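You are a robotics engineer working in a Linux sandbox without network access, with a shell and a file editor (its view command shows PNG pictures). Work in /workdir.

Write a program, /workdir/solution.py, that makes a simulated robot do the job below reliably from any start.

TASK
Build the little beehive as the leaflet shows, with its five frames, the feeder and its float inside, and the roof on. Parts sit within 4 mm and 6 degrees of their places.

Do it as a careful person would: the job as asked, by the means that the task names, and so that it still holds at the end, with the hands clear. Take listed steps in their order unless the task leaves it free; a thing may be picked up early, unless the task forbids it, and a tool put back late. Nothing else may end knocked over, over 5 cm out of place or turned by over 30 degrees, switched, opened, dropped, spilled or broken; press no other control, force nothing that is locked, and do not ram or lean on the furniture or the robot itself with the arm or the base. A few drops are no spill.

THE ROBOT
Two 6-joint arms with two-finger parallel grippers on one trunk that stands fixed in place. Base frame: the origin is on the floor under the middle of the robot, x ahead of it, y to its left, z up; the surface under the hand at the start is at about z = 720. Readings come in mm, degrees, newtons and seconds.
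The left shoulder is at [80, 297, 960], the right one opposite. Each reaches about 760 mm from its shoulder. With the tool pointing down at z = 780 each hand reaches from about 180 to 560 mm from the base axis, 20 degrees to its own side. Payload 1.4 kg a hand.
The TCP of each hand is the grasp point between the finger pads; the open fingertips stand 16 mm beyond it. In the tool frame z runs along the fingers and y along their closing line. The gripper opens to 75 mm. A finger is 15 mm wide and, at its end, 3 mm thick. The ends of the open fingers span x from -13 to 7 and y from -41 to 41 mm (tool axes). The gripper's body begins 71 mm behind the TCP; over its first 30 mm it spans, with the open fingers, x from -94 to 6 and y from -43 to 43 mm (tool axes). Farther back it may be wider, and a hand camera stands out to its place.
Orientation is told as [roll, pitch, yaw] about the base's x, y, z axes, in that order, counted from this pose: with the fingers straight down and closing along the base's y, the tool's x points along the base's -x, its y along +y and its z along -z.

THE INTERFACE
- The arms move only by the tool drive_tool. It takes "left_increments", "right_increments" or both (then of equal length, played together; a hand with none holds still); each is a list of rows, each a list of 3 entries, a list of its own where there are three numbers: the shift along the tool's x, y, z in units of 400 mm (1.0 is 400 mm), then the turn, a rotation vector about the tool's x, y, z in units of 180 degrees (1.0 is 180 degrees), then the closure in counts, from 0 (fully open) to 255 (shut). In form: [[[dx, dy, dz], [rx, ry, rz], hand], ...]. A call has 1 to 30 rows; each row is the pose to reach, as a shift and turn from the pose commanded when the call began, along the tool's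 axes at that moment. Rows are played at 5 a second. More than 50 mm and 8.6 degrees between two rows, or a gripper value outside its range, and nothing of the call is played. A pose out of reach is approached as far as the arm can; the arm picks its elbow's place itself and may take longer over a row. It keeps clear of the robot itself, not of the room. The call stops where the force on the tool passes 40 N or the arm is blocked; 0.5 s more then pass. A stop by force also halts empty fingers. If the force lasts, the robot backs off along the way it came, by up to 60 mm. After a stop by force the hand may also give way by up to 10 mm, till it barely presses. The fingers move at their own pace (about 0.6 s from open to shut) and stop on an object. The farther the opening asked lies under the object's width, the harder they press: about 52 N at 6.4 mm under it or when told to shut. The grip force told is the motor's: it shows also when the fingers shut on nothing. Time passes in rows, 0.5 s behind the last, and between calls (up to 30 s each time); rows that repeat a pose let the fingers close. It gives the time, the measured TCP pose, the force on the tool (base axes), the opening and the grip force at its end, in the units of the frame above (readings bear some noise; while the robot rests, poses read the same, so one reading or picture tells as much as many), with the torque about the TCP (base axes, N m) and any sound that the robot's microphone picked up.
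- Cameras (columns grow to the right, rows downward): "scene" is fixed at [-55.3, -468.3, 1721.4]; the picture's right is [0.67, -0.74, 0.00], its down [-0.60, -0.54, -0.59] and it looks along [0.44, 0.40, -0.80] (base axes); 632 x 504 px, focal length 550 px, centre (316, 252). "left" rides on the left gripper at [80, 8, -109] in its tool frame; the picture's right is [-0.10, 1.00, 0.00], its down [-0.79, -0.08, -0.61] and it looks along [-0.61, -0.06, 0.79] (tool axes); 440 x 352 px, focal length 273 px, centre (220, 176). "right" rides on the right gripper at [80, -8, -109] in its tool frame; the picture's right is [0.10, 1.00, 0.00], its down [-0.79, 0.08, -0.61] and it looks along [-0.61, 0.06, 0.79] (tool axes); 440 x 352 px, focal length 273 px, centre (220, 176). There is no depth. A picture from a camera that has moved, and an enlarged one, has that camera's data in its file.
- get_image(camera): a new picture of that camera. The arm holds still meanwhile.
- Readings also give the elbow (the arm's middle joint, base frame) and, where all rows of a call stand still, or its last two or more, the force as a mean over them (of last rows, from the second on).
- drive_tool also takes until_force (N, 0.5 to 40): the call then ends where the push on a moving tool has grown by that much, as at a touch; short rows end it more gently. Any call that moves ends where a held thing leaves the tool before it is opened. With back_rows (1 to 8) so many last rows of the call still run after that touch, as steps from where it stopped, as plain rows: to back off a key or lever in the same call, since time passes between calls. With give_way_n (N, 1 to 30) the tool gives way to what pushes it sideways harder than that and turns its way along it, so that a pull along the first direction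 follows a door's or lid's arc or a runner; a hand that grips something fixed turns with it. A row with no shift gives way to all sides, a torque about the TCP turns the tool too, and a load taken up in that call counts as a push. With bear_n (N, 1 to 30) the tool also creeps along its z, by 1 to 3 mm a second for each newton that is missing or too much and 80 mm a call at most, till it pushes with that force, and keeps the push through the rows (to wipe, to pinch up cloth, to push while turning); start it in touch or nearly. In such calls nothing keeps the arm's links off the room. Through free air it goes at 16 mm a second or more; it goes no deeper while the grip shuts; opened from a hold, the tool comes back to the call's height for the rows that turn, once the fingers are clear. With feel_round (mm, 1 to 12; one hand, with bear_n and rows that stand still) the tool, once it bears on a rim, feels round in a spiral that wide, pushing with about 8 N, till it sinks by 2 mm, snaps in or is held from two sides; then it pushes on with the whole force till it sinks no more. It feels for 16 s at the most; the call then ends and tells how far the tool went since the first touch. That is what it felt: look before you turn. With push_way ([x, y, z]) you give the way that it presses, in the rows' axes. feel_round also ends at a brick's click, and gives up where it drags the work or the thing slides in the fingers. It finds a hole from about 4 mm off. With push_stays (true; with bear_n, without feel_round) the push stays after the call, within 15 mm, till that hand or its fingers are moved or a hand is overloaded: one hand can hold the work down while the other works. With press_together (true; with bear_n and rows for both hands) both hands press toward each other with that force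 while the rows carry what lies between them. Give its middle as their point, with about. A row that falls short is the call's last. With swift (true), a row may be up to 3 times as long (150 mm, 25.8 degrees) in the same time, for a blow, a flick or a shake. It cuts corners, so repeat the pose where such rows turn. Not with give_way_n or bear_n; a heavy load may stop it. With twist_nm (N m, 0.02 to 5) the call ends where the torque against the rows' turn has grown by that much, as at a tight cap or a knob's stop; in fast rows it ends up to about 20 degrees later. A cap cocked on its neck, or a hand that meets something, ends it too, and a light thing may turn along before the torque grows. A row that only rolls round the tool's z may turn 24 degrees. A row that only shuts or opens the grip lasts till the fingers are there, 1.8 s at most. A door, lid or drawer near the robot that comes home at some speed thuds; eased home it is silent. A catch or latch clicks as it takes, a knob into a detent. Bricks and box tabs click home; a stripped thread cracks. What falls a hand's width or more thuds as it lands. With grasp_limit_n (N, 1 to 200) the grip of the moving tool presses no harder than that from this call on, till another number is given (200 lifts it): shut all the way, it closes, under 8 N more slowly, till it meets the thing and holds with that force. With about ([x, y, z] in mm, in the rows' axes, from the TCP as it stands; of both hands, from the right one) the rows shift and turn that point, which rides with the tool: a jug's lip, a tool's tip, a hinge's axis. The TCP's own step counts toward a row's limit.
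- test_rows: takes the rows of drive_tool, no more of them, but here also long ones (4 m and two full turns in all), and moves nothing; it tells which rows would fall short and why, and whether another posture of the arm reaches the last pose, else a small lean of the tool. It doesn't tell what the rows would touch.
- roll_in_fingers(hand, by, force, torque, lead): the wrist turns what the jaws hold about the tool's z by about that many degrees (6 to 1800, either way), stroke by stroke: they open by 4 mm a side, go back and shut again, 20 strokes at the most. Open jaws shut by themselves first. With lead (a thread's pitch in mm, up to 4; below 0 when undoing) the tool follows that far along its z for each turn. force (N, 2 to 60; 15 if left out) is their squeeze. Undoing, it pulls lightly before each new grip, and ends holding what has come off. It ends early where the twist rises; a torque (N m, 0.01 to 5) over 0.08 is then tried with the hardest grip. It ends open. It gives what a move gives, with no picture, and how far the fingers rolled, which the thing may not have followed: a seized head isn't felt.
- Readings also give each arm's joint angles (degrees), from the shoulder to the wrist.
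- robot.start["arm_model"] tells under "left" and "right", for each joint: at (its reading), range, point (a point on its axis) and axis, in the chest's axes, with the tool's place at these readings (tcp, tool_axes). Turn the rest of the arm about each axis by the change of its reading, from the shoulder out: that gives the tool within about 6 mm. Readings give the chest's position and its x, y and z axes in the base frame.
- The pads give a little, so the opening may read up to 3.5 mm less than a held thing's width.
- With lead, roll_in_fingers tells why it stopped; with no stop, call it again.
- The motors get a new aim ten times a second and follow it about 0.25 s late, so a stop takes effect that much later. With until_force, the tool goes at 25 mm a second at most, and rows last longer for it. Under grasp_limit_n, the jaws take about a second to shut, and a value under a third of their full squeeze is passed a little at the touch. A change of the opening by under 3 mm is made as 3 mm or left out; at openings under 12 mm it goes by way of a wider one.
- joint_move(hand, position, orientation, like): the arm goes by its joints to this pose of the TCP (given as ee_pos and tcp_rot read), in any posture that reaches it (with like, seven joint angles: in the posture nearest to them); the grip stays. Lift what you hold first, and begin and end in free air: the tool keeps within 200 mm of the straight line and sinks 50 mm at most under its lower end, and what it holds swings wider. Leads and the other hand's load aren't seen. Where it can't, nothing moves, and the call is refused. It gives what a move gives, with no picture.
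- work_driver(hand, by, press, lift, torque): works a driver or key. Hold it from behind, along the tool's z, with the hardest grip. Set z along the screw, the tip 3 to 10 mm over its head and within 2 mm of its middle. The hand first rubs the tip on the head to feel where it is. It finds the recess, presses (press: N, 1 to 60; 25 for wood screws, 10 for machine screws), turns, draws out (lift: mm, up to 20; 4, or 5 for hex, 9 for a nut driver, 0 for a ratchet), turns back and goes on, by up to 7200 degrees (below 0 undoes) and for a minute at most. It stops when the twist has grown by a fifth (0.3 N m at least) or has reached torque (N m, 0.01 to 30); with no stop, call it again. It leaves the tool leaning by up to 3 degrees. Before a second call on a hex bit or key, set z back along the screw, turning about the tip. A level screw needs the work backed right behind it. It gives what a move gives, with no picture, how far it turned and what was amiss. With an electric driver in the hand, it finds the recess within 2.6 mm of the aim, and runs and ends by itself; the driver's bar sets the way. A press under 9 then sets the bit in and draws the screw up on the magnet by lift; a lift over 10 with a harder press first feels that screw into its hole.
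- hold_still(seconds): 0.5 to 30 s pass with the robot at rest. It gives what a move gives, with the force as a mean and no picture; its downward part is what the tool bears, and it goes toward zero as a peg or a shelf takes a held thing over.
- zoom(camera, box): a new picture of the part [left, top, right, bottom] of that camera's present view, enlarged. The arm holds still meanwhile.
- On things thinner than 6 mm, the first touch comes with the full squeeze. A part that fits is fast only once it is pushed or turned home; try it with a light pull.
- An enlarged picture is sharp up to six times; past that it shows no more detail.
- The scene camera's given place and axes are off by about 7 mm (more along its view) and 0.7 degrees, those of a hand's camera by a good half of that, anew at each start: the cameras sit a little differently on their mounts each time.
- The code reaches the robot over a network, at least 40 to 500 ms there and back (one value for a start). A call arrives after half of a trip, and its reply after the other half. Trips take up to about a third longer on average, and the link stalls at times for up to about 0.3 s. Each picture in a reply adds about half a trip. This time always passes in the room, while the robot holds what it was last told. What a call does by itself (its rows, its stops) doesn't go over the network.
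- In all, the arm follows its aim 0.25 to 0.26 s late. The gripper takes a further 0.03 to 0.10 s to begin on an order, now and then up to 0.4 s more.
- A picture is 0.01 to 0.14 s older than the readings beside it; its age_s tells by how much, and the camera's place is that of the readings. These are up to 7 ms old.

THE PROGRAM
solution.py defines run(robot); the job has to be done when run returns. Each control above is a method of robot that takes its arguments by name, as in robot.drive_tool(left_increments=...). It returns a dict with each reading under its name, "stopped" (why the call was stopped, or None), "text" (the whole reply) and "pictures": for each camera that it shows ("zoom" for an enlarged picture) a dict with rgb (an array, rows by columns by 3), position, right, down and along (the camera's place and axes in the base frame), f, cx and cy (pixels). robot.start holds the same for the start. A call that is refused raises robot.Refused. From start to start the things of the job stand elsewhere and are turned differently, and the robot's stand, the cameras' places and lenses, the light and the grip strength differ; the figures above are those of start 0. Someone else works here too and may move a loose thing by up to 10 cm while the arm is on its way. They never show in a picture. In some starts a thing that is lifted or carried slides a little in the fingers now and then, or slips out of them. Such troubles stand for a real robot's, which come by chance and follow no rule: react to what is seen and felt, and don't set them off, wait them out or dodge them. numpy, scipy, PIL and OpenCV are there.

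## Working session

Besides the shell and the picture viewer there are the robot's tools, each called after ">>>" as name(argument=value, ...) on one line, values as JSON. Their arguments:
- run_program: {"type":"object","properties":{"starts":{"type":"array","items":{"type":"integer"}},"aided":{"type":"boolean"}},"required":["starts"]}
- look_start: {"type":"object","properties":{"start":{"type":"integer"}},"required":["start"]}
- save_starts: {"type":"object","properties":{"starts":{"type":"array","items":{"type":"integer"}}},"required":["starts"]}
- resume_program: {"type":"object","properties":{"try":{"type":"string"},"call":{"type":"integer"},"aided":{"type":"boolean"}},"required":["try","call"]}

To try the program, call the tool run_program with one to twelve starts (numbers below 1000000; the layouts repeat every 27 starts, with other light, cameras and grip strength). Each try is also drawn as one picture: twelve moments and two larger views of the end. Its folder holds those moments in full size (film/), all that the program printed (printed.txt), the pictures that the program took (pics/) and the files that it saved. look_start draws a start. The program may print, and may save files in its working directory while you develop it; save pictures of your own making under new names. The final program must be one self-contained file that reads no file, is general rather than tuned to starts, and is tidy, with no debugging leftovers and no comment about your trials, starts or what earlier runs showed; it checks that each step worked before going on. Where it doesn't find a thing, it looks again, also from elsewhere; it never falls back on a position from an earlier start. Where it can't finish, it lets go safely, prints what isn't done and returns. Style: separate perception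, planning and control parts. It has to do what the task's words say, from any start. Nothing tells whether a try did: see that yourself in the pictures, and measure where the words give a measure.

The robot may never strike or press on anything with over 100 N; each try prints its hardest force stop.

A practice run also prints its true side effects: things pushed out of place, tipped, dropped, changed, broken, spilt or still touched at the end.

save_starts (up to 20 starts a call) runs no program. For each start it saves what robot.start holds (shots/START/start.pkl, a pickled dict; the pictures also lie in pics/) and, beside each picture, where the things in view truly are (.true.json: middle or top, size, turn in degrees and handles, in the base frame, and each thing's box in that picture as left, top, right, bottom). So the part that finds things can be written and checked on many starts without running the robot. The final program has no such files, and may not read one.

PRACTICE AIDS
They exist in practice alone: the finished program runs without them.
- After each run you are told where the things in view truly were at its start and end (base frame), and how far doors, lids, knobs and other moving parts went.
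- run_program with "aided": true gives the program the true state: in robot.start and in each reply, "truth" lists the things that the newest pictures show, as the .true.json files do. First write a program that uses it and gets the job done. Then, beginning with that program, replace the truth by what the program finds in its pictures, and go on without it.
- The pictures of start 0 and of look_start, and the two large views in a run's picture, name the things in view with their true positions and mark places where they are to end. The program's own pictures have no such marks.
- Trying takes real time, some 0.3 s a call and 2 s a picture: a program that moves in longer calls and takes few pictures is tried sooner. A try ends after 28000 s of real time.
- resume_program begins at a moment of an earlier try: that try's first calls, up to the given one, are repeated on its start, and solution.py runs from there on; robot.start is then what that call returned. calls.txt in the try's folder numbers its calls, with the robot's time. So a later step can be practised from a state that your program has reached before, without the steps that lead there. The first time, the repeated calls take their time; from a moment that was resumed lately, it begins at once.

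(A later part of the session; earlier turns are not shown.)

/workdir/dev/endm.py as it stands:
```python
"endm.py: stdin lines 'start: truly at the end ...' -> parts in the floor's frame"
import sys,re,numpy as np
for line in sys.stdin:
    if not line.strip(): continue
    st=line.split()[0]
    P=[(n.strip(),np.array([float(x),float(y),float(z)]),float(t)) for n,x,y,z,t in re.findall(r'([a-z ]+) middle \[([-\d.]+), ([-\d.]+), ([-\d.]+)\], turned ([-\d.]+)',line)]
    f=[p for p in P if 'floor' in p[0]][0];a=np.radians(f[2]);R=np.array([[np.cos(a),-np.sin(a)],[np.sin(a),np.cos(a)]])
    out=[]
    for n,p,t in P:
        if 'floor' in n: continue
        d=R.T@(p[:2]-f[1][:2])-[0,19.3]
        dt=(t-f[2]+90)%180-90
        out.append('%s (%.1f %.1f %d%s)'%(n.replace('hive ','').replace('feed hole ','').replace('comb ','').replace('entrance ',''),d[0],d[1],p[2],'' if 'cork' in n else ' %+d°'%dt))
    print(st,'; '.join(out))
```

>>> run_program(starts=[1071,1072,1073,1074,1075,1076,1077,1078,1079,1080])

```text
start 1071: the program ran to its end; ended at 1034 s after 808 calls; force stops 0; side effects: none; picture: runs/076_start1071/film.png
truly, at the start (base frame, mm): hive floor middle [398.0, 156.0, 785.0], turned 0.0 degrees; hive end wall middle [475.0, 530.0, 785.0], turned -90.0 degrees; hive end wall middle [475.0, 493.0, 785.0], turned -90.0 degrees; hive front wall middle [475.0, 450.0, 785.0], turned 0.0 degrees; hive back wall middle [475.0, 397.0, 785.0], turned 0.0 degrees; notched runner middle [475.0, 353.0, 743.0], turned 0.0 degrees; notched runner middle [475.0, 320.0, 743.0], turned 0.0 degrees; comb frame middle [505.0, -22.0, 774.0], turned -90.0 degrees; comb frame middle [505.0, -62.0, 774.0], turned -90.0 degrees; comb frame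 middle [505.0, -102.0, 774.0], turned -90.0 degrees; comb frame middle [505.0, -142.0, 774.0], turned -90.0 degrees; comb frame middle [505.0, -182.0, 774.0], turned -90.0 degrees; syrup feeder middle [505.0, -222.0, 774.0], turned -90.0 degrees; feeder float middle [301.0, -84.0, 726.0], turned -32.0 degrees; entrance block middle [550.0, 560.0, 735.0], turned 4.0 degrees; crown board middle [502.0, 695.0, 734.0], turned 168.0 degrees
truly, at the end (base frame, mm): hive floor middle [344.0, 156.0, 785.0], turned -150.0 degrees; hive front wall middle [319.0, 200.0, 792.0], turned 30.0 degrees; entrance block middle [311.0, 215.0, 750.0], turned 30.0 degrees; crown board middle [354.0, 138.0, 859.0], turned 30.0 degrees; feed hole cork middle [354.0, 138.0, 858.0], turned 109.0 degrees; hive roof middle [355.0, 140.0, 867.0], turned 30.0 degrees
the hive is built; mm from their places: end wall 1: 0.6, end wall 2: 1.0, back wall: 1.0, front wall: 0.6, entrance block: 1.4, runner 1: 1.1, runner 2: 0.5, frame 1: 2.0, frame 2: 1.4, frame 3: 1.6, frame 4: 0.5, frame 5: 0.5, feeder: 0.9, float: 1.7, crown board: 1.7, cork: 2.1, roof: 1.4

start 1072: the program ran to its end; ended at 982 s after 797 calls; force stops 0; side effects: none; picture: runs/076_start1072/film.png
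truly, at the start (base frame, mm): hive floor middle [301.0, 172.0, 785.0], turned 81.0 degrees; hive end wall middle [425.0, 530.0, 785.0], turned -90.0 degrees; hive end wall middle [425.0, 493.0, 785.0], turned -90.0 degrees; hive front wall middle [425.0, 449.0, 785.0], turned 0.0 degrees; hive back wall middle [425.0, 396.0, 785.0], turned 0.0 degrees; notched runner middle [425.0, 353.0, 743.0], turned 0.0 degrees; notched runner middle [425.0, 320.0, 743.0], turned 0.0 degrees; comb frame middle [455.0, -22.0, 774.0], turned -90.0 degrees; comb frame middle [455.0, -62.0, 774.0], turned -90.0 degrees; comb frame middle [455.0, -102.0, 774.0], turned -90.0 degrees; comb frame middle [455.0, -142.0, 774.0], turned -90.0 degrees; comb frame middle [455.0, -182.0, 774.0], turned -90.0 degrees; syrup feeder middle [455.0, -222.0, 774.0], turned -90.0 degrees; feeder float middle [249.0, -238.0, 726.0], turned -6.0 degrees; entrance block middle [249.0, 469.0, 735.0], turned 24.0 degrees; crown board middle [323.0, 701.0, 734.0], turned -102.0 degrees
truly, at the end (base frame, mm): hive floor middle [332.0, 153.0, 785.0], turned -159.0 degrees; hive front wall middle [315.0, 201.0, 792.0], turned 21.0 degrees; entrance block middle [308.0, 217.0, 750.0], turned 21.0 degrees; crown board middle [339.0, 136.0, 859.0], turned -159.0 degrees; feed hole cork middle [339.0, 137.0, 858.0], turned 112.0 degrees; hive roof middle [339.0, 137.0, 867.0], turned 21.0 degrees
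the hive is built; mm from their places: end wall 1: 0.8, end wall 2: 0.8, back wall: 1.2, front wall: 1.1, entrance block: 1.1, runner 1: 1.0, runner 2: 0.6, frame 1: 2.3, frame 2: 1.8, frame 3: 1.7, frame 4: 1.3, frame 5: 2.0, feeder: 1.8, float: 1.5, crown board: 0.7, cork: 0.9, roof: 0.7

start 1073: the program ran to its end; ended at 1183 s after 851 calls; force stops 0; side effects: none; picture: runs/076_start1073/film.png
truly, at the start (base frame, mm): hive floor middle [489.0, 68.0, 785.0], turned -92.0 degrees; hive end wall middle [525.0, 430.0, 785.0], turned -90.0 degrees; hive end wall middle [525.0, 393.0, 785.0], turned -90.0 degrees; hive front wall middle [525.0, 349.0, 785.0], turned 0.0 degrees; hive back wall middle [525.0, 296.0, 785.0], turned 0.0 degrees; notched runner middle [525.0, 253.0, 743.0], turned 0.0 degrees; notched runner middle [525.0, 220.0, 743.0], turned 0.0 degrees; comb frame middle [555.0, -122.0, 774.0], turned -90.0 degrees; comb frame middle [555.0, -162.0, 774.0], turned -90.0 degrees; comb frame middle [555.0, -202.0, 774.0], turned -90.0 degrees; comb frame middle [555.0, -242.0, 774.0], turned -90.0 degrees; comb frame middle [555.0, -282.0, 774.0], turned -90.0 degrees; syrup feeder middle [555.0, -322.0, 774.0], turned -90.0 degrees; feeder float middle [415.0, -91.0, 726.0], turned -111.0 degrees; entrance block middle [336.0, 161.0, 735.0], turned 100.0 degrees; crown board middle [595.0, 600.0, 734.0], turned -19.0 degrees
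truly, at the end (base frame, mm): hive floor middle [432.0, 27.0, 785.0], turned 178.0 degrees; hive end wall middle [325.0, 10.0, 792.0], turned 178.0 degrees; hive back wall middle [430.0, -62.0, 792.0], turned 178.0 degrees; comb frame middle [418.0, 10.0, 794.0], turned -2.0 degrees; crown board middle [431.0, 7.0, 859.0], turned 178.0 degrees; hive roof middle [430.0, 8.0, 867.0], turned 178.0 degrees
the entrance block stays 3.6 mm and 1.0 degrees from its place
the hive is built; mm from their places: end wall 1: 1.7, end wall 2: 2.1, back wall: 1.8, front wall: 0.5, entrance block: 1.4, runner 1: 1.6, runner 2: 0.3, frame 1: 1.8, frame 2: 1.8, frame 3: 2.6, frame 4: 2.3, frame 5: 1.8, feeder: 1.7, float: 2.2, crown board: 1.1, cork: 1.4, roof: 1.0

start 1074: the program ran to its end; ended at 1132 s after 844 calls; force stops 0; side effects: none; picture: runs/076_start1074/film.png
truly, at the start (base frame, mm): hive floor middle [459.0, 42.0, 785.0], turned -97.0 degrees; hive end wall middle [425.0, 430.0, 785.0], turned -90.0 degrees; hive end wall middle [425.0, 393.0, 785.0], turned -90.0 degrees; hive front wall middle [425.0, 349.0, 785.0], turned 0.0 degrees; hive back wall middle [425.0, 296.0, 785.0], turned 0.0 degrees; notched runner middle [425.0, 253.0, 743.0], turned 0.0 degrees; notched runner middle [425.0, 220.0, 743.0], turned 0.0 degrees; comb frame middle [455.0, -122.0, 774.0], turned -90.0 degrees; comb frame middle [455.0, -162.0, 774.0], turned -90.0 degrees; comb frame middle [455.0, -202.0, 774.0], turned -90.0 degrees; comb frame middle [455.0, -242.0, 774.0], turned -90.0 degrees; comb frame middle [455.0, -282.0, 774.0], turned -90.0 degrees; syrup feeder middle [455.0, -322.0, 774.0], turned -90.0 degrees; feeder float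 middle [275.0, -277.0, 726.0], turned 116.0 degrees; entrance block middle [269.0, 358.0, 735.0], turned 31.0 degrees; crown board middle [356.0, 620.0, 734.0], turned 133.0 degrees
truly, at the end (base frame, mm): hive floor middle [337.0, 77.0, 785.0], turned -157.0 degrees; hive end wall middle [246.0, 18.0, 792.0], turned -157.0 degrees; hive back wall middle [371.0, -5.0, 792.0], turned -157.0 degrees; comb frame middle [359.0, 63.0, 794.0], turned 22.0 degrees; crown board middle [345.0, 59.0, 859.0], turned 23.0 degrees; feed hole cork middle [345.0, 60.0, 858.0], turned -3.0 degrees; hive roof middle [345.0, 60.0, 867.0], turned 23.0 degrees
the hive is built; mm from their places: end wall 1: 0.3, end wall 2: 0.6, back wall: 0.4, front wall: 0.8, entrance block: 1.5, runner 1: 0.5, runner 2: 0.4, frame 1: 1.3, frame 2: 1.3, frame 3: 1.0, frame 4: 1.2, frame 5: 0.9, feeder: 1.1, float: 1.6, crown board: 0.8, cork: 1.8, roof: 1.6

start 1075: the program ran to its end; ended at 1038 s after 875 calls; force stops 0; side effects: none; picture: runs/076_start1075/film.png
truly, at the start (base frame, mm): hive floor middle [542.0, 47.0, 785.0], turned -88.0 degrees; hive end wall middle [525.0, 430.0, 785.0], turned -90.0 degrees; hive end wall middle [525.0, 393.0, 785.0], turned -90.0 degrees; hive front wall middle [525.0, 349.0, 785.0], turned 0.0 degrees; hive back wall middle [525.0, 296.0, 785.0], turned 0.0 degrees; notched runner middle [525.0, 253.0, 743.0], turned 0.0 degrees; notched runner middle [525.0, 220.0, 743.0], turned 0.0 degrees; comb frame middle [555.0, -122.0, 774.0], turned -90.0 degrees; comb frame middle [555.0, -162.0, 774.0], turned -90.0 degrees; comb frame middle [555.0, -202.0, 774.0], turned -90.0 degrees; comb frame middle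 [555.0, -242.0, 774.0], turned -90.0 degrees; comb frame middle [555.0, -282.0, 774.0], turned -90.0 degrees; syrup feeder middle [555.0, -322.0, 774.0], turned -90.0 degrees; feeder float middle [413.0, -210.0, 726.0], turned -64.0 degrees; entrance block middle [354.0, 468.0, 735.0], turned 53.0 degrees; crown board middle [551.0, 608.0, 734.0], turned 108.0 degrees
truly, at the end (base frame, mm): hive floor middle [392.0, 45.0, 785.0], turned -168.0 degrees; hive end wall middle [500.0, 51.0, 792.0], turned -168.0 degrees; hive front wall middle [383.0, 95.0, 792.0], turned 12.0 degrees; comb frame middle [411.0, 30.0, 794.0], turned 11.0 degrees; entrance block middle [378.0, 112.0, 750.0], turned 12.0 degrees; crown board middle [396.0, 27.0, 859.0], turned 12.0 degrees; feed hole cork middle [397.0, 27.0, 858.0], turned -53.0 degrees; hive roof middle [398.0, 27.0, 867.0], turned -168.0 degrees
the cork has been moved
the cork has been moved
the hive is built; mm from their places: end wall 1: 1.5, end wall 2: 2.0, back wall: 0.6, front wall: 1.4, entrance block: 1.3, runner 1: 1.3, runner 2: 1.4, frame 1: 2.6, frame 2: 0.9, frame 3: 1.3, frame 4: 1.3, frame 5: 1.3, feeder: 1.4, float: 1.9, crown board: 0.6, cork: 1.1, roof: 1.5

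start 1076: the program ran to its end; ended at 1325 s after 909 calls; force stops 0; side effects: none; picture: runs/076_start1076/film.png
truly, at the start (base frame, mm): hive floor middle [440.0, 200.0, 785.0], turned 80.0 degrees; hive end wall middle [425.0, 580.0, 785.0], turned -90.0 degrees; hive end wall middle [425.0, 543.0, 785.0], turned -90.0 degrees; hive front wall middle [425.0, 500.0, 785.0], turned 0.0 degrees; hive back wall middle [425.0, 447.0, 785.0], turned 0.0 degrees; notched runner middle [425.0, 403.0, 743.0], turned 0.0 degrees; notched runner middle [425.0, 370.0, 743.0], turned 0.0 degrees; comb frame middle [455.0, 28.0, 774.0], turned -90.0 degrees; comb frame middle [455.0, -12.0, 774.0], turned -90.0 degrees; comb frame middle [455.0, -52.0, 774.0], turned -90.0 degrees; comb frame middle [455.0, -92.0, 774.0], turned -90.0 degrees; comb frame middle [455.0, -132.0, 774.0], turned -90.0 degrees; syrup feeder middle [455.0, -172.0, 774.0], turned -90.0 degrees; feeder float middle [307.0, -134.0, 726.0], turned -58.0 degrees; entrance block middle [242.0, 541.0, 735.0], turned -71.0 degrees; crown board middle [528.0, 809.0, 734.0], turned 179.0 degrees
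truly, at the end (base frame, mm): hive floor middle [360.0, 195.0, 785.0], turned -90.0 degrees; hive end wall middle [381.0, 300.0, 792.0], turned -90.0 degrees; hive front wall middle [310.0, 195.0, 792.0], turned 90.0 degrees; entrance block middle [292.0, 195.0, 750.0], turned 89.0 degrees; crown board middle [378.0, 192.0, 859.0], turned 90.0 degrees; feed hole cork middle [378.0, 192.0, 858.0], turned -77.0 degrees; hive roof middle [379.0, 195.0, 867.0], turned 90.0 degrees
the roof has caught on something
the hive is built; mm from their places: end wall 1: 1.0, end wall 2: 2.1, back wall: 0.7, front wall: 0.7, entrance block: 1.4, runner 1: 1.5, runner 2: 0.8, frame 1: 1.2, frame 2: 1.2, frame 3: 1.1, frame 4: 0.6, frame 5: 2.4, feeder: 0.8, float: 1.9, crown board: 0.6, cork: 0.5, roof: 0.6

start 1077: the program ran to its end; ended at 1408 s after 826 calls; force stops 0; side effects: none; picture: runs/076_start1077/film.png
truly, at the start (base frame, mm): hive floor middle [430.0, 50.0, 785.0], turned 86.0 degrees; hive end wall middle [425.0, 430.0, 785.0], turned -90.0 degrees; hive end wall middle [425.0, 393.0, 785.0], turned -90.0 degrees; hive front wall middle [425.0, 349.0, 785.0], turned 0.0 degrees; hive back wall middle [425.0, 296.0, 785.0], turned 0.0 degrees; notched runner middle [425.0, 253.0, 743.0], turned 0.0 degrees; notched runner middle [425.0, 220.0, 743.0], turned 0.0 degrees; comb frame middle [455.0, -122.0, 774.0], turned -90.0 degrees; comb frame middle [455.0, -162.0, 774.0], turned -90.0 degrees; comb frame middle [455.0, -202.0, 774.0], turned -90.0 degrees; comb frame middle [455.0, -242.0, 774.0], turned -90.0 degrees; comb frame middle [455.0, -282.0, 774.0], turned -90.0 degrees; syrup feeder middle [455.0, -322.0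, 774.0], turned -90.0 degrees; feeder float middle [249.0, -6.0, 726.0], turned -1.0 degrees; crown board middle [517.0, 612.0, 734.0], turned 166.0 degrees; feed hole cork middle [274.0, -149.0, 732.0], turned 21.0 degrees
truly, at the end (base frame, mm): hive floor middle [334.0, 21.0, 785.0], turned -174.0 degrees; hive end wall middle [231.0, -11.0, 792.0], turned -174.0 degrees; hive back wall middle [344.0, -67.0, 792.0], turned -174.0 degrees; comb frame middle [322.0, 0.0, 794.0], turned 6.0 degrees; crown board middle [337.0, 2.0, 859.0], turned 6.0 degrees; hive roof middle [337.0, 4.0, 867.0], turned -174.0 degrees
the roof has slipped out of the fingers
the hive is built; mm from their places: end wall 1: 0.9, end wall 2: 0.7, back wall: 1.0, front wall: 0.9, entrance block: 1.5, runner 1: 0.8, runner 2: 0.9, frame 1: 2.0, frame 2: 1.9, frame 3: 1.8, frame 4: 0.9, frame 5: 1.3, feeder: 1.1, float: 1.8, crown board: 0.9, cork: 0.9, roof: 1.8

start 1078: the program ran to its end; ended at 1122 s after 846 calls; force stops 0; side effects: none; picture: runs/076_start1078/film.png
truly, at the start (base frame, mm): hive floor middle [465.0, 37.0, 785.0], turned -83.0 degrees; hive end wall middle [525.0, 430.0, 785.0], turned -90.0 degrees; hive end wall middle [525.0, 393.0, 785.0], turned -90.0 degrees; hive front wall middle [525.0, 349.0, 785.0], turned 0.0 degrees; hive back wall middle [525.0, 296.0, 785.0], turned 0.0 degrees; notched runner middle [525.0, 253.0, 743.0], turned 0.0 degrees; notched runner middle [525.0, 220.0, 743.0], turned 0.0 degrees; comb frame middle [555.0, -122.0, 774.0], turned -90.0 degrees; comb frame middle [555.0, -162.0, 774.0], turned -90.0 degrees; comb frame middle [555.0, -202.0, 774.0], turned -90.0 degrees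; comb frame middle [555.0, -242.0, 774.0], turned -90.0 degrees; comb frame middle [555.0, -282.0, 774.0], turned -90.0 degrees; syrup feeder middle [555.0, -322.0, 774.0], turned -90.0 degrees; feeder float middle [441.0, -376.0, 726.0], turned -118.0 degrees; entrance block middle [353.0, 253.0, 735.0], turned -68.0 degrees; crown board middle [606.0, 637.0, 734.0], turned -159.0 degrees
truly, at the end (base frame, mm): hive floor middle [394.0, 56.0, 785.0], turned -172.0 degrees; hive back wall middle [407.0, -32.0, 792.0], turned -172.0 degrees; comb frame middle [382.0, 34.0, 794.0], turned 8.0 degrees; crown board middle [397.0, 36.0, 859.0], turned 8.0 degrees; hive roof middle [398.0, 37.0, 867.0], turned -172.0 degrees
the frame 5 has slipped out of the fingers
the hive is built; mm from their places: end wall 1: 1.8, end wall 2: 0.7, back wall: 1.0, front wall: 1.1, entrance block: 1.6, runner 1: 1.0, runner 2: 0.5, frame 1: 0.9, frame 2: 1.5, frame 3: 0.4, frame 4: 0.8, frame 5: 0.7, feeder: 0.9, float: 1.6, crown board: 1.1, cork: 1.7, roof: 1.3

start 1079: the program ran to its end; ended at 1082 s after 903 calls; force stops 0; side effects: none; picture: runs/076_start1079/film.png
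truly, at the start (base frame, mm): hive floor middle [504.0, -13.0, 785.0], turned -80.0 degrees; hive end wall middle [525.0, 380.0, 785.0], turned -90.0 degrees; hive end wall middle [525.0, 343.0, 785.0], turned -90.0 degrees; hive front wall middle [525.0, 299.0, 785.0], turned 0.0 degrees; hive back wall middle [525.0, 246.0, 785.0], turned 0.0 degrees; notched runner middle [525.0, 203.0, 743.0], turned 0.0 degrees; notched runner middle [525.0, 170.0, 743.0], turned 0.0 degrees; comb frame middle [555.0, -172.0, 774.0], turned -90.0 degrees; comb frame middle [555.0, -212.0, 774.0], turned -90.0 degrees; comb frame middle [555.0, -252.0, 774.0], turned -90.0 degrees; comb frame middle [555.0, -292.0, 774.0], turned -90.0 degrees; comb frame middle [555.0, -332.0, 774.0], turned -90.0 degrees; syrup feeder middle [555.0, -372.0, 774.0], turned -90.0 degrees; feeder float middle [389.0, -316.0, 726.0], turned -143.0 degrees; entrance block middle [355.0, 422.0, 735.0], turned 74.0 degrees; crown board middle [512.0, 558.0, 734.0], turned -178.0 degrees
truly, at the end (base frame, mm): hive floor middle [398.0, -11.0, 785.0], turned -169.0 degrees; hive end wall middle [298.0, -51.0, 792.0], turned -169.0 degrees; hive back wall middle [414.0, -98.0, 792.0], turned -169.0 degrees; comb frame middle [387.0, -31.0, 794.0], turned 10.0 degrees; crown board middle [402.0, -31.0, 859.0], turned 11.0 degrees; hive roof middle [403.0, -29.0, 867.0], turned -169.0 degrees
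the hive is built; mm from their places: end wall 1: 1.7, end wall 2: 1.7, back wall: 0.5, front wall: 0.5, entrance block: 1.3, runner 1: 0.4, runner 2: 0.7, frame 1: 2.1, frame 2: 1.8, frame 3: 1.4, frame 4: 1.7, frame 5: 1.0, feeder: 0.9, float: 1.7, crown board: 1.6, cork: 1.4, roof: 0.9

start 1080: the program ran to its end; ended at 1375 s after 806 calls; force stops 0; side effects: none; picture: runs/076_start1080/film.png
truly, at the start (base frame, mm): hive floor middle [484.0, 207.0, 785.0], turned 179.0 degrees; hive end wall middle [475.0, 580.0, 785.0], turned -90.0 degrees; hive end wall middle [475.0, 543.0, 785.0], turned -90.0 degrees; hive front wall middle [475.0, 500.0, 785.0], turned 0.0 degrees; hive back wall middle [475.0, 447.0, 785.0], turned 0.0 degrees; notched runner middle [475.0, 403.0, 743.0], turned 0.0 degrees; notched runner middle [475.0, 370.0, 743.0], turned 0.0 degrees; comb frame middle [505.0, 28.0, 774.0], turned -90.0 degrees; comb frame middle [505.0, -12.0, 774.0], turned -90.0 degrees; comb frame middle [505.0, -52.0, 774.0], turned -90.0 degrees; comb frame middle [505.0, -92.0, 774.0], turned -90.0 degrees; comb frame middle [505.0, -132.0, 774.0], turned -90.0 degrees; syrup feeder middle [505.0, -172.0, 774.0], turned -90.0 degrees; feeder float middle [348.0, -10.0, 726.0], turned -3.0 degrees; entrance block middle [309.0, 352.0, 735.0], turned -97.0 degrees; crown board middle [557.0, 756.0, 734.0], turned 158.0 degrees
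truly, at the end (base frame, mm): hive floor middle [337.0, 175.0, 785.0], turned -151.0 degrees; hive end wall middle [254.0, 107.0, 792.0], turned -151.0 degrees; hive back wall middle [380.0, 97.0, 792.0], turned -151.0 degrees; crown board middle [346.0, 157.0, 859.0], turned 28.0 degrees; feed hole cork middle [346.0, 157.0, 858.0], turned 102.0 degrees; hive roof middle [346.0, 159.0, 867.0], turned -151.0 degrees
the left hand can't get at the crown board
the cork has been moved
the hive is built; mm from their places: end wall 1: 0.3, end wall 2: 0.6, back wall: 1.5, front wall: 1.2, entrance block: 1.3, runner 1: 1.1, runner 2: 1.1, frame 1: 2.5, frame 2: 3.0, frame 3: 1.6, frame 4: 2.4, frame 5: 2.4, feeder: 2.4, float: 2.9, crown board: 0.6, cork: 1.3, roof: 0.9
```

```bash
cd /workdir && cmp solution.py bak/built_076.py && python3 dev/endm.py <<'EOF'
1071 hive floor middle [344.0, 156.0, 785.0], turned -150.0 degrees; hive front wall middle [319.0, 200.0, 792.0], turned 30.0 degrees; entrance block middle [311.0, 215.0, 750.0], turned 30.0 degrees; crown board middle [354.0, 138.0, 859.0], turned 30.0 degrees; feed hole cork middle [354.0, 138.0, 858.0], turned 109.0 degrees; hive roof middle [355.0, 140.0, 867.0], turned 30.0 degrees
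1072 hive floor middle [332.0, 153.0, 785.0], turned -159.0 degrees; hive front wall middle [315.0, 201.0, 792.0], turned 21.0 degrees; entrance block middle [308.0, 217.0, 750.0], turned 21.0 degrees; crown board middle [339.0, 136.0, 859.0], turned -159.0 degrees; feed hole cork middle [339.0, 137.0, 858.0], turned 112.0 degrees; hive roof middle [339.0, 137.0, 867.0], turned 21.0 degrees
1073 hive floor middle [432.0, 27.0, 785.0], turned 178.0 degrees; hive end wall middle [325.0, 10.0, 792.0], turned 178.0 degrees; hive back wall middle [430.0, -62.0, 792.0], turned 178.0 degrees; comb frame middle [418.0, 10.0, 794.0], turned -2.0 degrees; crown board middle [431.0, 7.0, 859.0], turned 178.0 degrees; hive roof middle [430.0, 8.0, 867.0], turned 178.0 degrees
1074 hive floor middle [337.0, 77.0, 785.0], turned -157.0 degrees; hive end wall middle [246.0, 18.0, 792.0], turned -157.0 degrees; hive back wall middle [371.0, -5.0, 792.0], turned -157.0 degrees; comb frame middle [359.0, 63.0, 794.0], turned 22.0 degrees; crown board middle [345.0, 59.0, 859.0], turned 23.0 degrees; feed hole cork middle [345.0, 60.0, 858.0], turned -3.0 degrees; hive roof middle [345.0, 60.0, 867.0], turned 23.0 degrees
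1075 hive floor middle [392.0, 45.0, 785.0], turned -168.0 degrees; hive end wall middle [500.0, 51.0, 792.0], turned -168.0 degrees; hive front wall middle [383.0, 95.0, 792.0], turned 12.0 degrees; comb frame middle [411.0, 30.0, 794.0], turned 11.0 degrees; entrance block middle [378.0, 112.0, 750.0], turned 12.0 degrees; crown board middle [396.0, 27.0, 859.0], turned 12.0 degrees; feed hole cork middle [397.0, 27.0, 858.0], turned -53.0 degrees; hive roof middle [398.0, 27.0, 867.0], turned -168.0 degrees
1076 hive floor middle [360.0, 195.0, 785.0], turned -90.0 degrees; hive end wall middle [381.0, 300.0, 792.0], turned -90.0 degrees; hive front wall middle [310.0, 195.0, 792.0], turned 90.0 degrees; entrance block middle [292.0, 195.0, 750.0], turned 89.0 degrees; crown board middle [378.0, 192.0, 859.0], turned 90.0 degrees; feed hole cork middle [378.0, 192.0, 858.0], turned -77.0 degrees; hive roof middle [379.0, 195.0, 867.0], turned 90.0 degrees
1077 hive floor middle [334.0, 21.0, 785.0], turned -174.0 degrees; hive end wall middle [231.0, -11.0, 792.0], turned -174.0 degrees; hive back wall middle [344.0, -67.0, 792.0], turned -174.0 degrees; comb frame middle [322.0, 0.0, 794.0], turned 6.0 degrees; crown board middle [337.0, 2.0, 859.0], turned 6.0 degrees; hive roof middle [337.0, 4.0, 867.0], turned -174.0 degrees
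1078 hive floor middle [394.0, 56.0, 785.0], turned -172.0 degrees; hive back wall middle [407.0, -32.0, 792.0], turned -172.0 degrees; comb frame middle [382.0, 34.0, 794.0], turned 8.0 degrees; crown board middle [397.0, 36.0, 859.0], turned 8.0 degrees; hive roof middle [398.0, 37.0, 867.0], turned -172.0 degrees
1079 hive floor middle [398.0, -11.0, 785.0], turned -169.0 degrees; hive end wall middle [298.0, -51.0, 792.0], turned -169.0 degrees; hive back wall middle [414.0, -98.0, 792.0], turned -169.0 degrees; comb frame middle [387.0, -31.0, 794.0], turned 10.0 degrees; crown board middle [402.0, -31.0, 859.0], turned 11.0 degrees; hive roof middle [403.0, -29.0, 867.0], turned -169.0 degrees
1080 hive floor middle [337.0, 175.0, 785.0], turned -151.0 degrees; hive end wall middle [254.0, 107.0, 792.0], turned -151.0 degrees; hive back wall middle [380.0, 97.0, 792.0], turned -151.0 degrees; crown board middle [346.0, 157.0, 859.0], turned 28.0 degrees; feed hole cork middle [346.0, 157.0, 858.0], turned 102.0 degrees; hive roof middle [346.0, 159.0, 867.0], turned -151.0 degrees
EOF
python3 - <<'EOF'
import glob,cv2,numpy as np
t=[]
for d in sorted(glob.glob('/workdir/runs/076_*')):
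    im=cv2.imread(sorted(glob.glob(d+'/film/*.png'))[-1]);im=cv2.resize(im,(380,303),interpolation=cv2.INTER_AREA);cv2.putText(im,d[-4:],(3,16),0,.6,(255,255,255),2);t.append(im)
while len(t)%4:t.append(t[0]*0)
cv2.imwrite('/workdir/v/b.png',np.vstack([np.hstack(t[k:k+4]) for k in range(0,len(t),4)]))
EOF
OMP_NUM_THREADS=1 python3 dev/chk3.py 76
```

```text
1071 front wall (-0.3 -69.9 792 +0°); block (-0.9 -86.9 750 +0°); crown board (0.3 1.3 859 +0°); cork (0.3 1.3 858); roof (-1.5 0.1 867 +0°)
1072 front wall (-1.3 -70.2 792 +0°); block (-0.5 -87.6 750 +0°); crown board (-0.4 -0.9 859 +0°); cork (-0.8 -1.9 858); roof (-0.8 -1.9 867 +0°)
1073 end wall (106.3 1.4 792 +0°); back wall (-1.1 69.7 792 +0°); frame (13.4 -1.8 794 +0°); crown board (0.3 0.7 859 +0°); roof (1.3 -0.2 867 +0°)
1074 end wall (106.8 -0.5 792 +0°); back wall (0.7 69.5 792 +0°); frame (-14.8 2.2 794 -1°); crown board (-0.3 0.4 859 +0°); cork (-0.7 -0.5 858); roof (-0.7 -0.5 867 +0°)
1075 end wall (-106.9 -2.7 792 +0°); front wall (-1.6 -70.1 792 +0°); frame (-15.5 -0.7 794 -1°); block (-0.2 -87.7 750 +0°); crown board (-0.2 -0.9 859 +0°); cork (-1.1 -0.7 858); roof (-2.1 -0.4 867 +0°)
1076 end wall (-105.0 1.7 792 +0°); front wall (-0.0 -69.3 792 +0°); block (-0.0 -87.3 750 -1°); crown board (3.0 -1.3 859 +0°); cork (3.0 -1.3 858); roof (0.0 -0.3 867 +0°)
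1077 end wall (105.8 1.8 792 +0°); back wall (-0.7 69.3 792 +0°); frame (14.1 0.3 794 +0°); crown board (-1.0 -0.1 859 +0°); roof (-1.2 -2.1 867 +0°)
1078 back wall (-0.6 69.7 792 +0°); frame (14.9 0.8 794 +0°); crown board (-0.2 0.9 859 +0°); roof (-1.3 0.1 867 +0°)
1079 end wall (105.8 0.9 792 +0°); back wall (0.9 69.2 792 +0°); frame (14.6 -1.8 794 -1°); crown board (-0.1 1.1 859 +0°); roof (-1.5 -0.7 867 +0°)
1080 end wall (105.6 -0.1 792 +0°); back wall (0.2 69.8 792 +0°); crown board (0.9 0.8 859 -1°); cork (0.9 0.8 858); roof (-0.1 -0.9 867 +0°)
```

View /workdir/v/b.png

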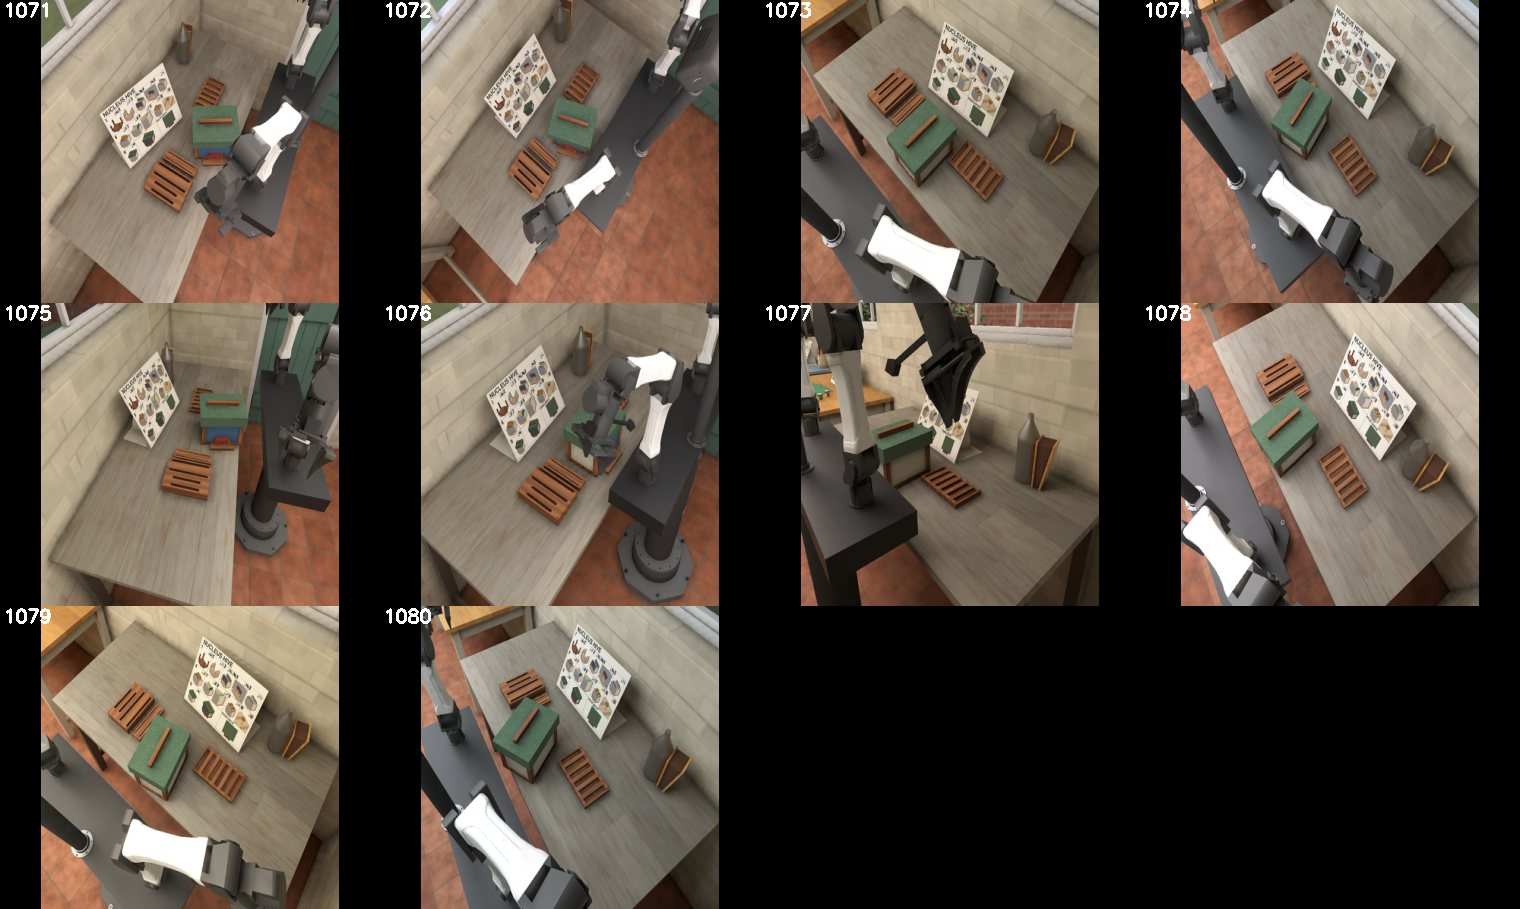

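View /workdir/v/a.png

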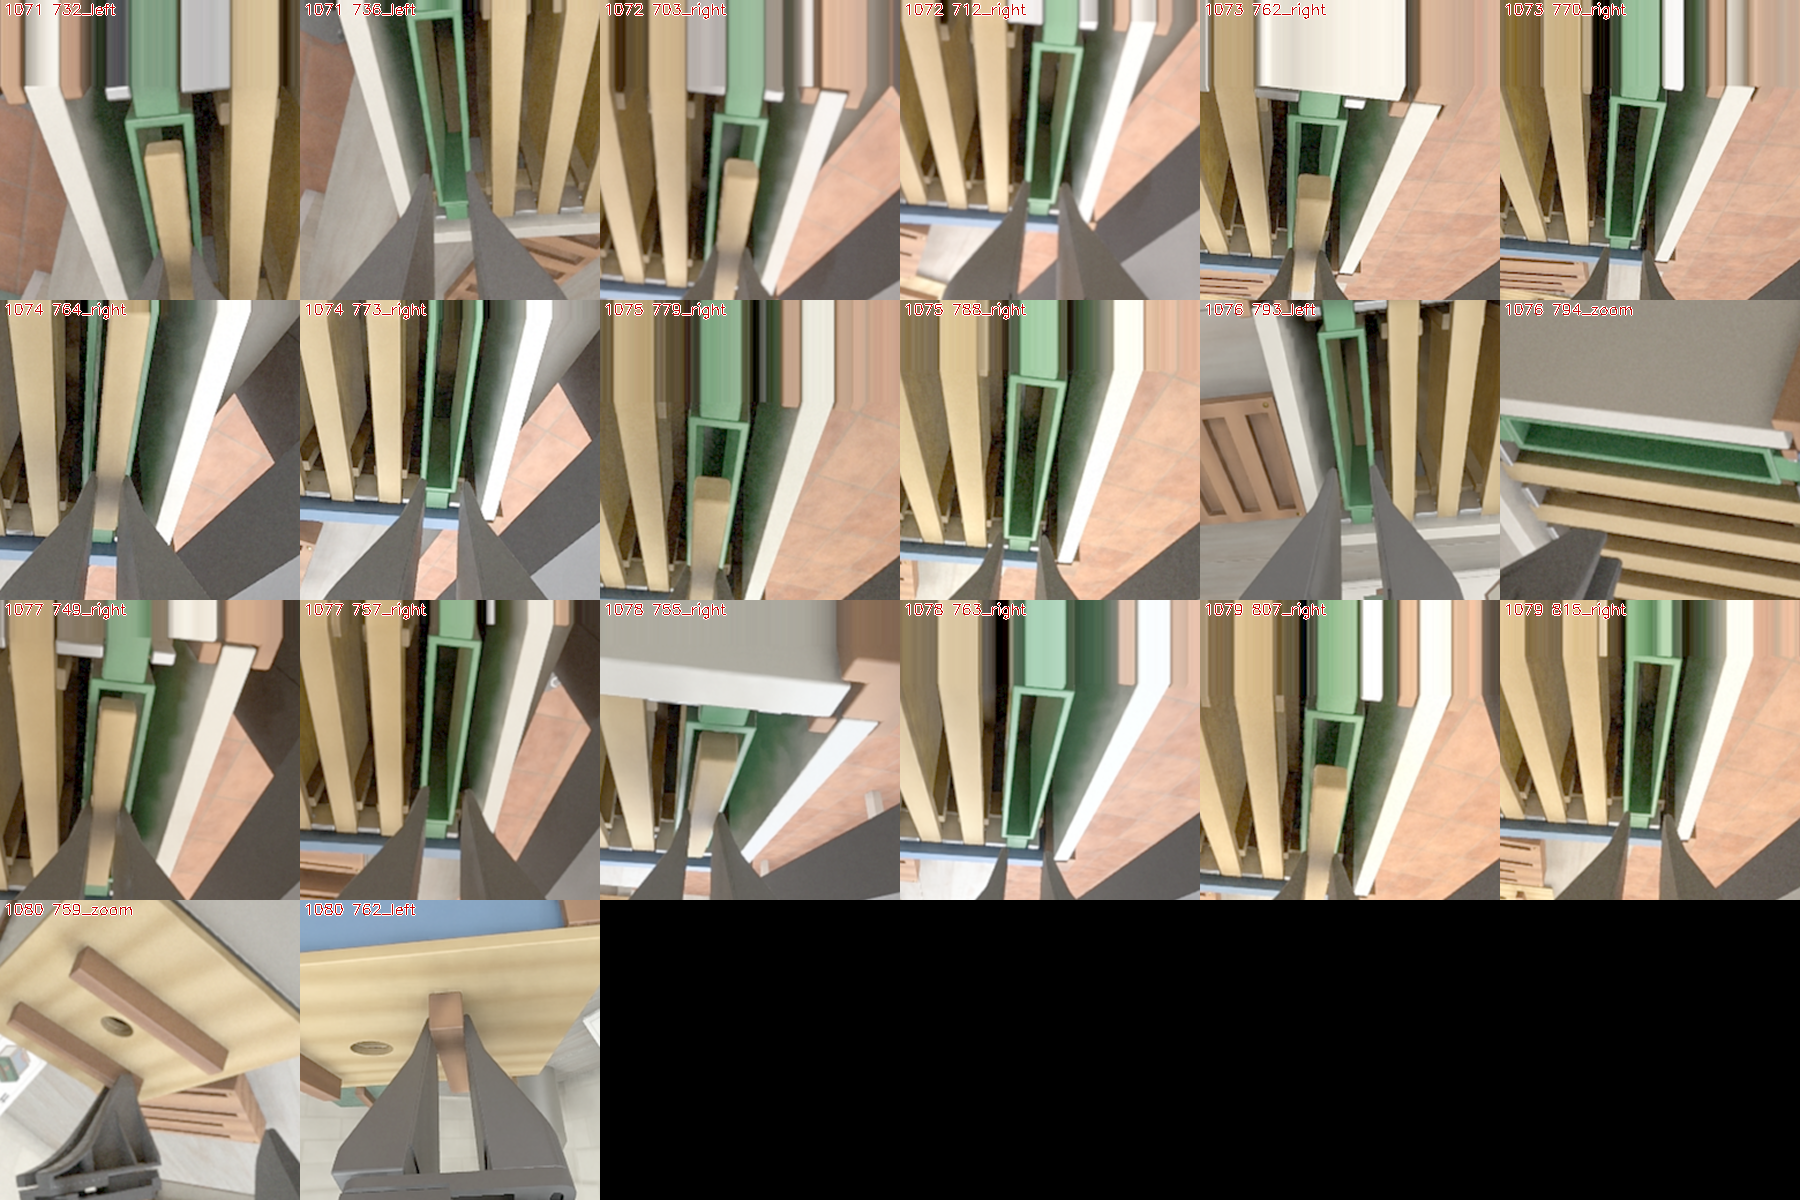

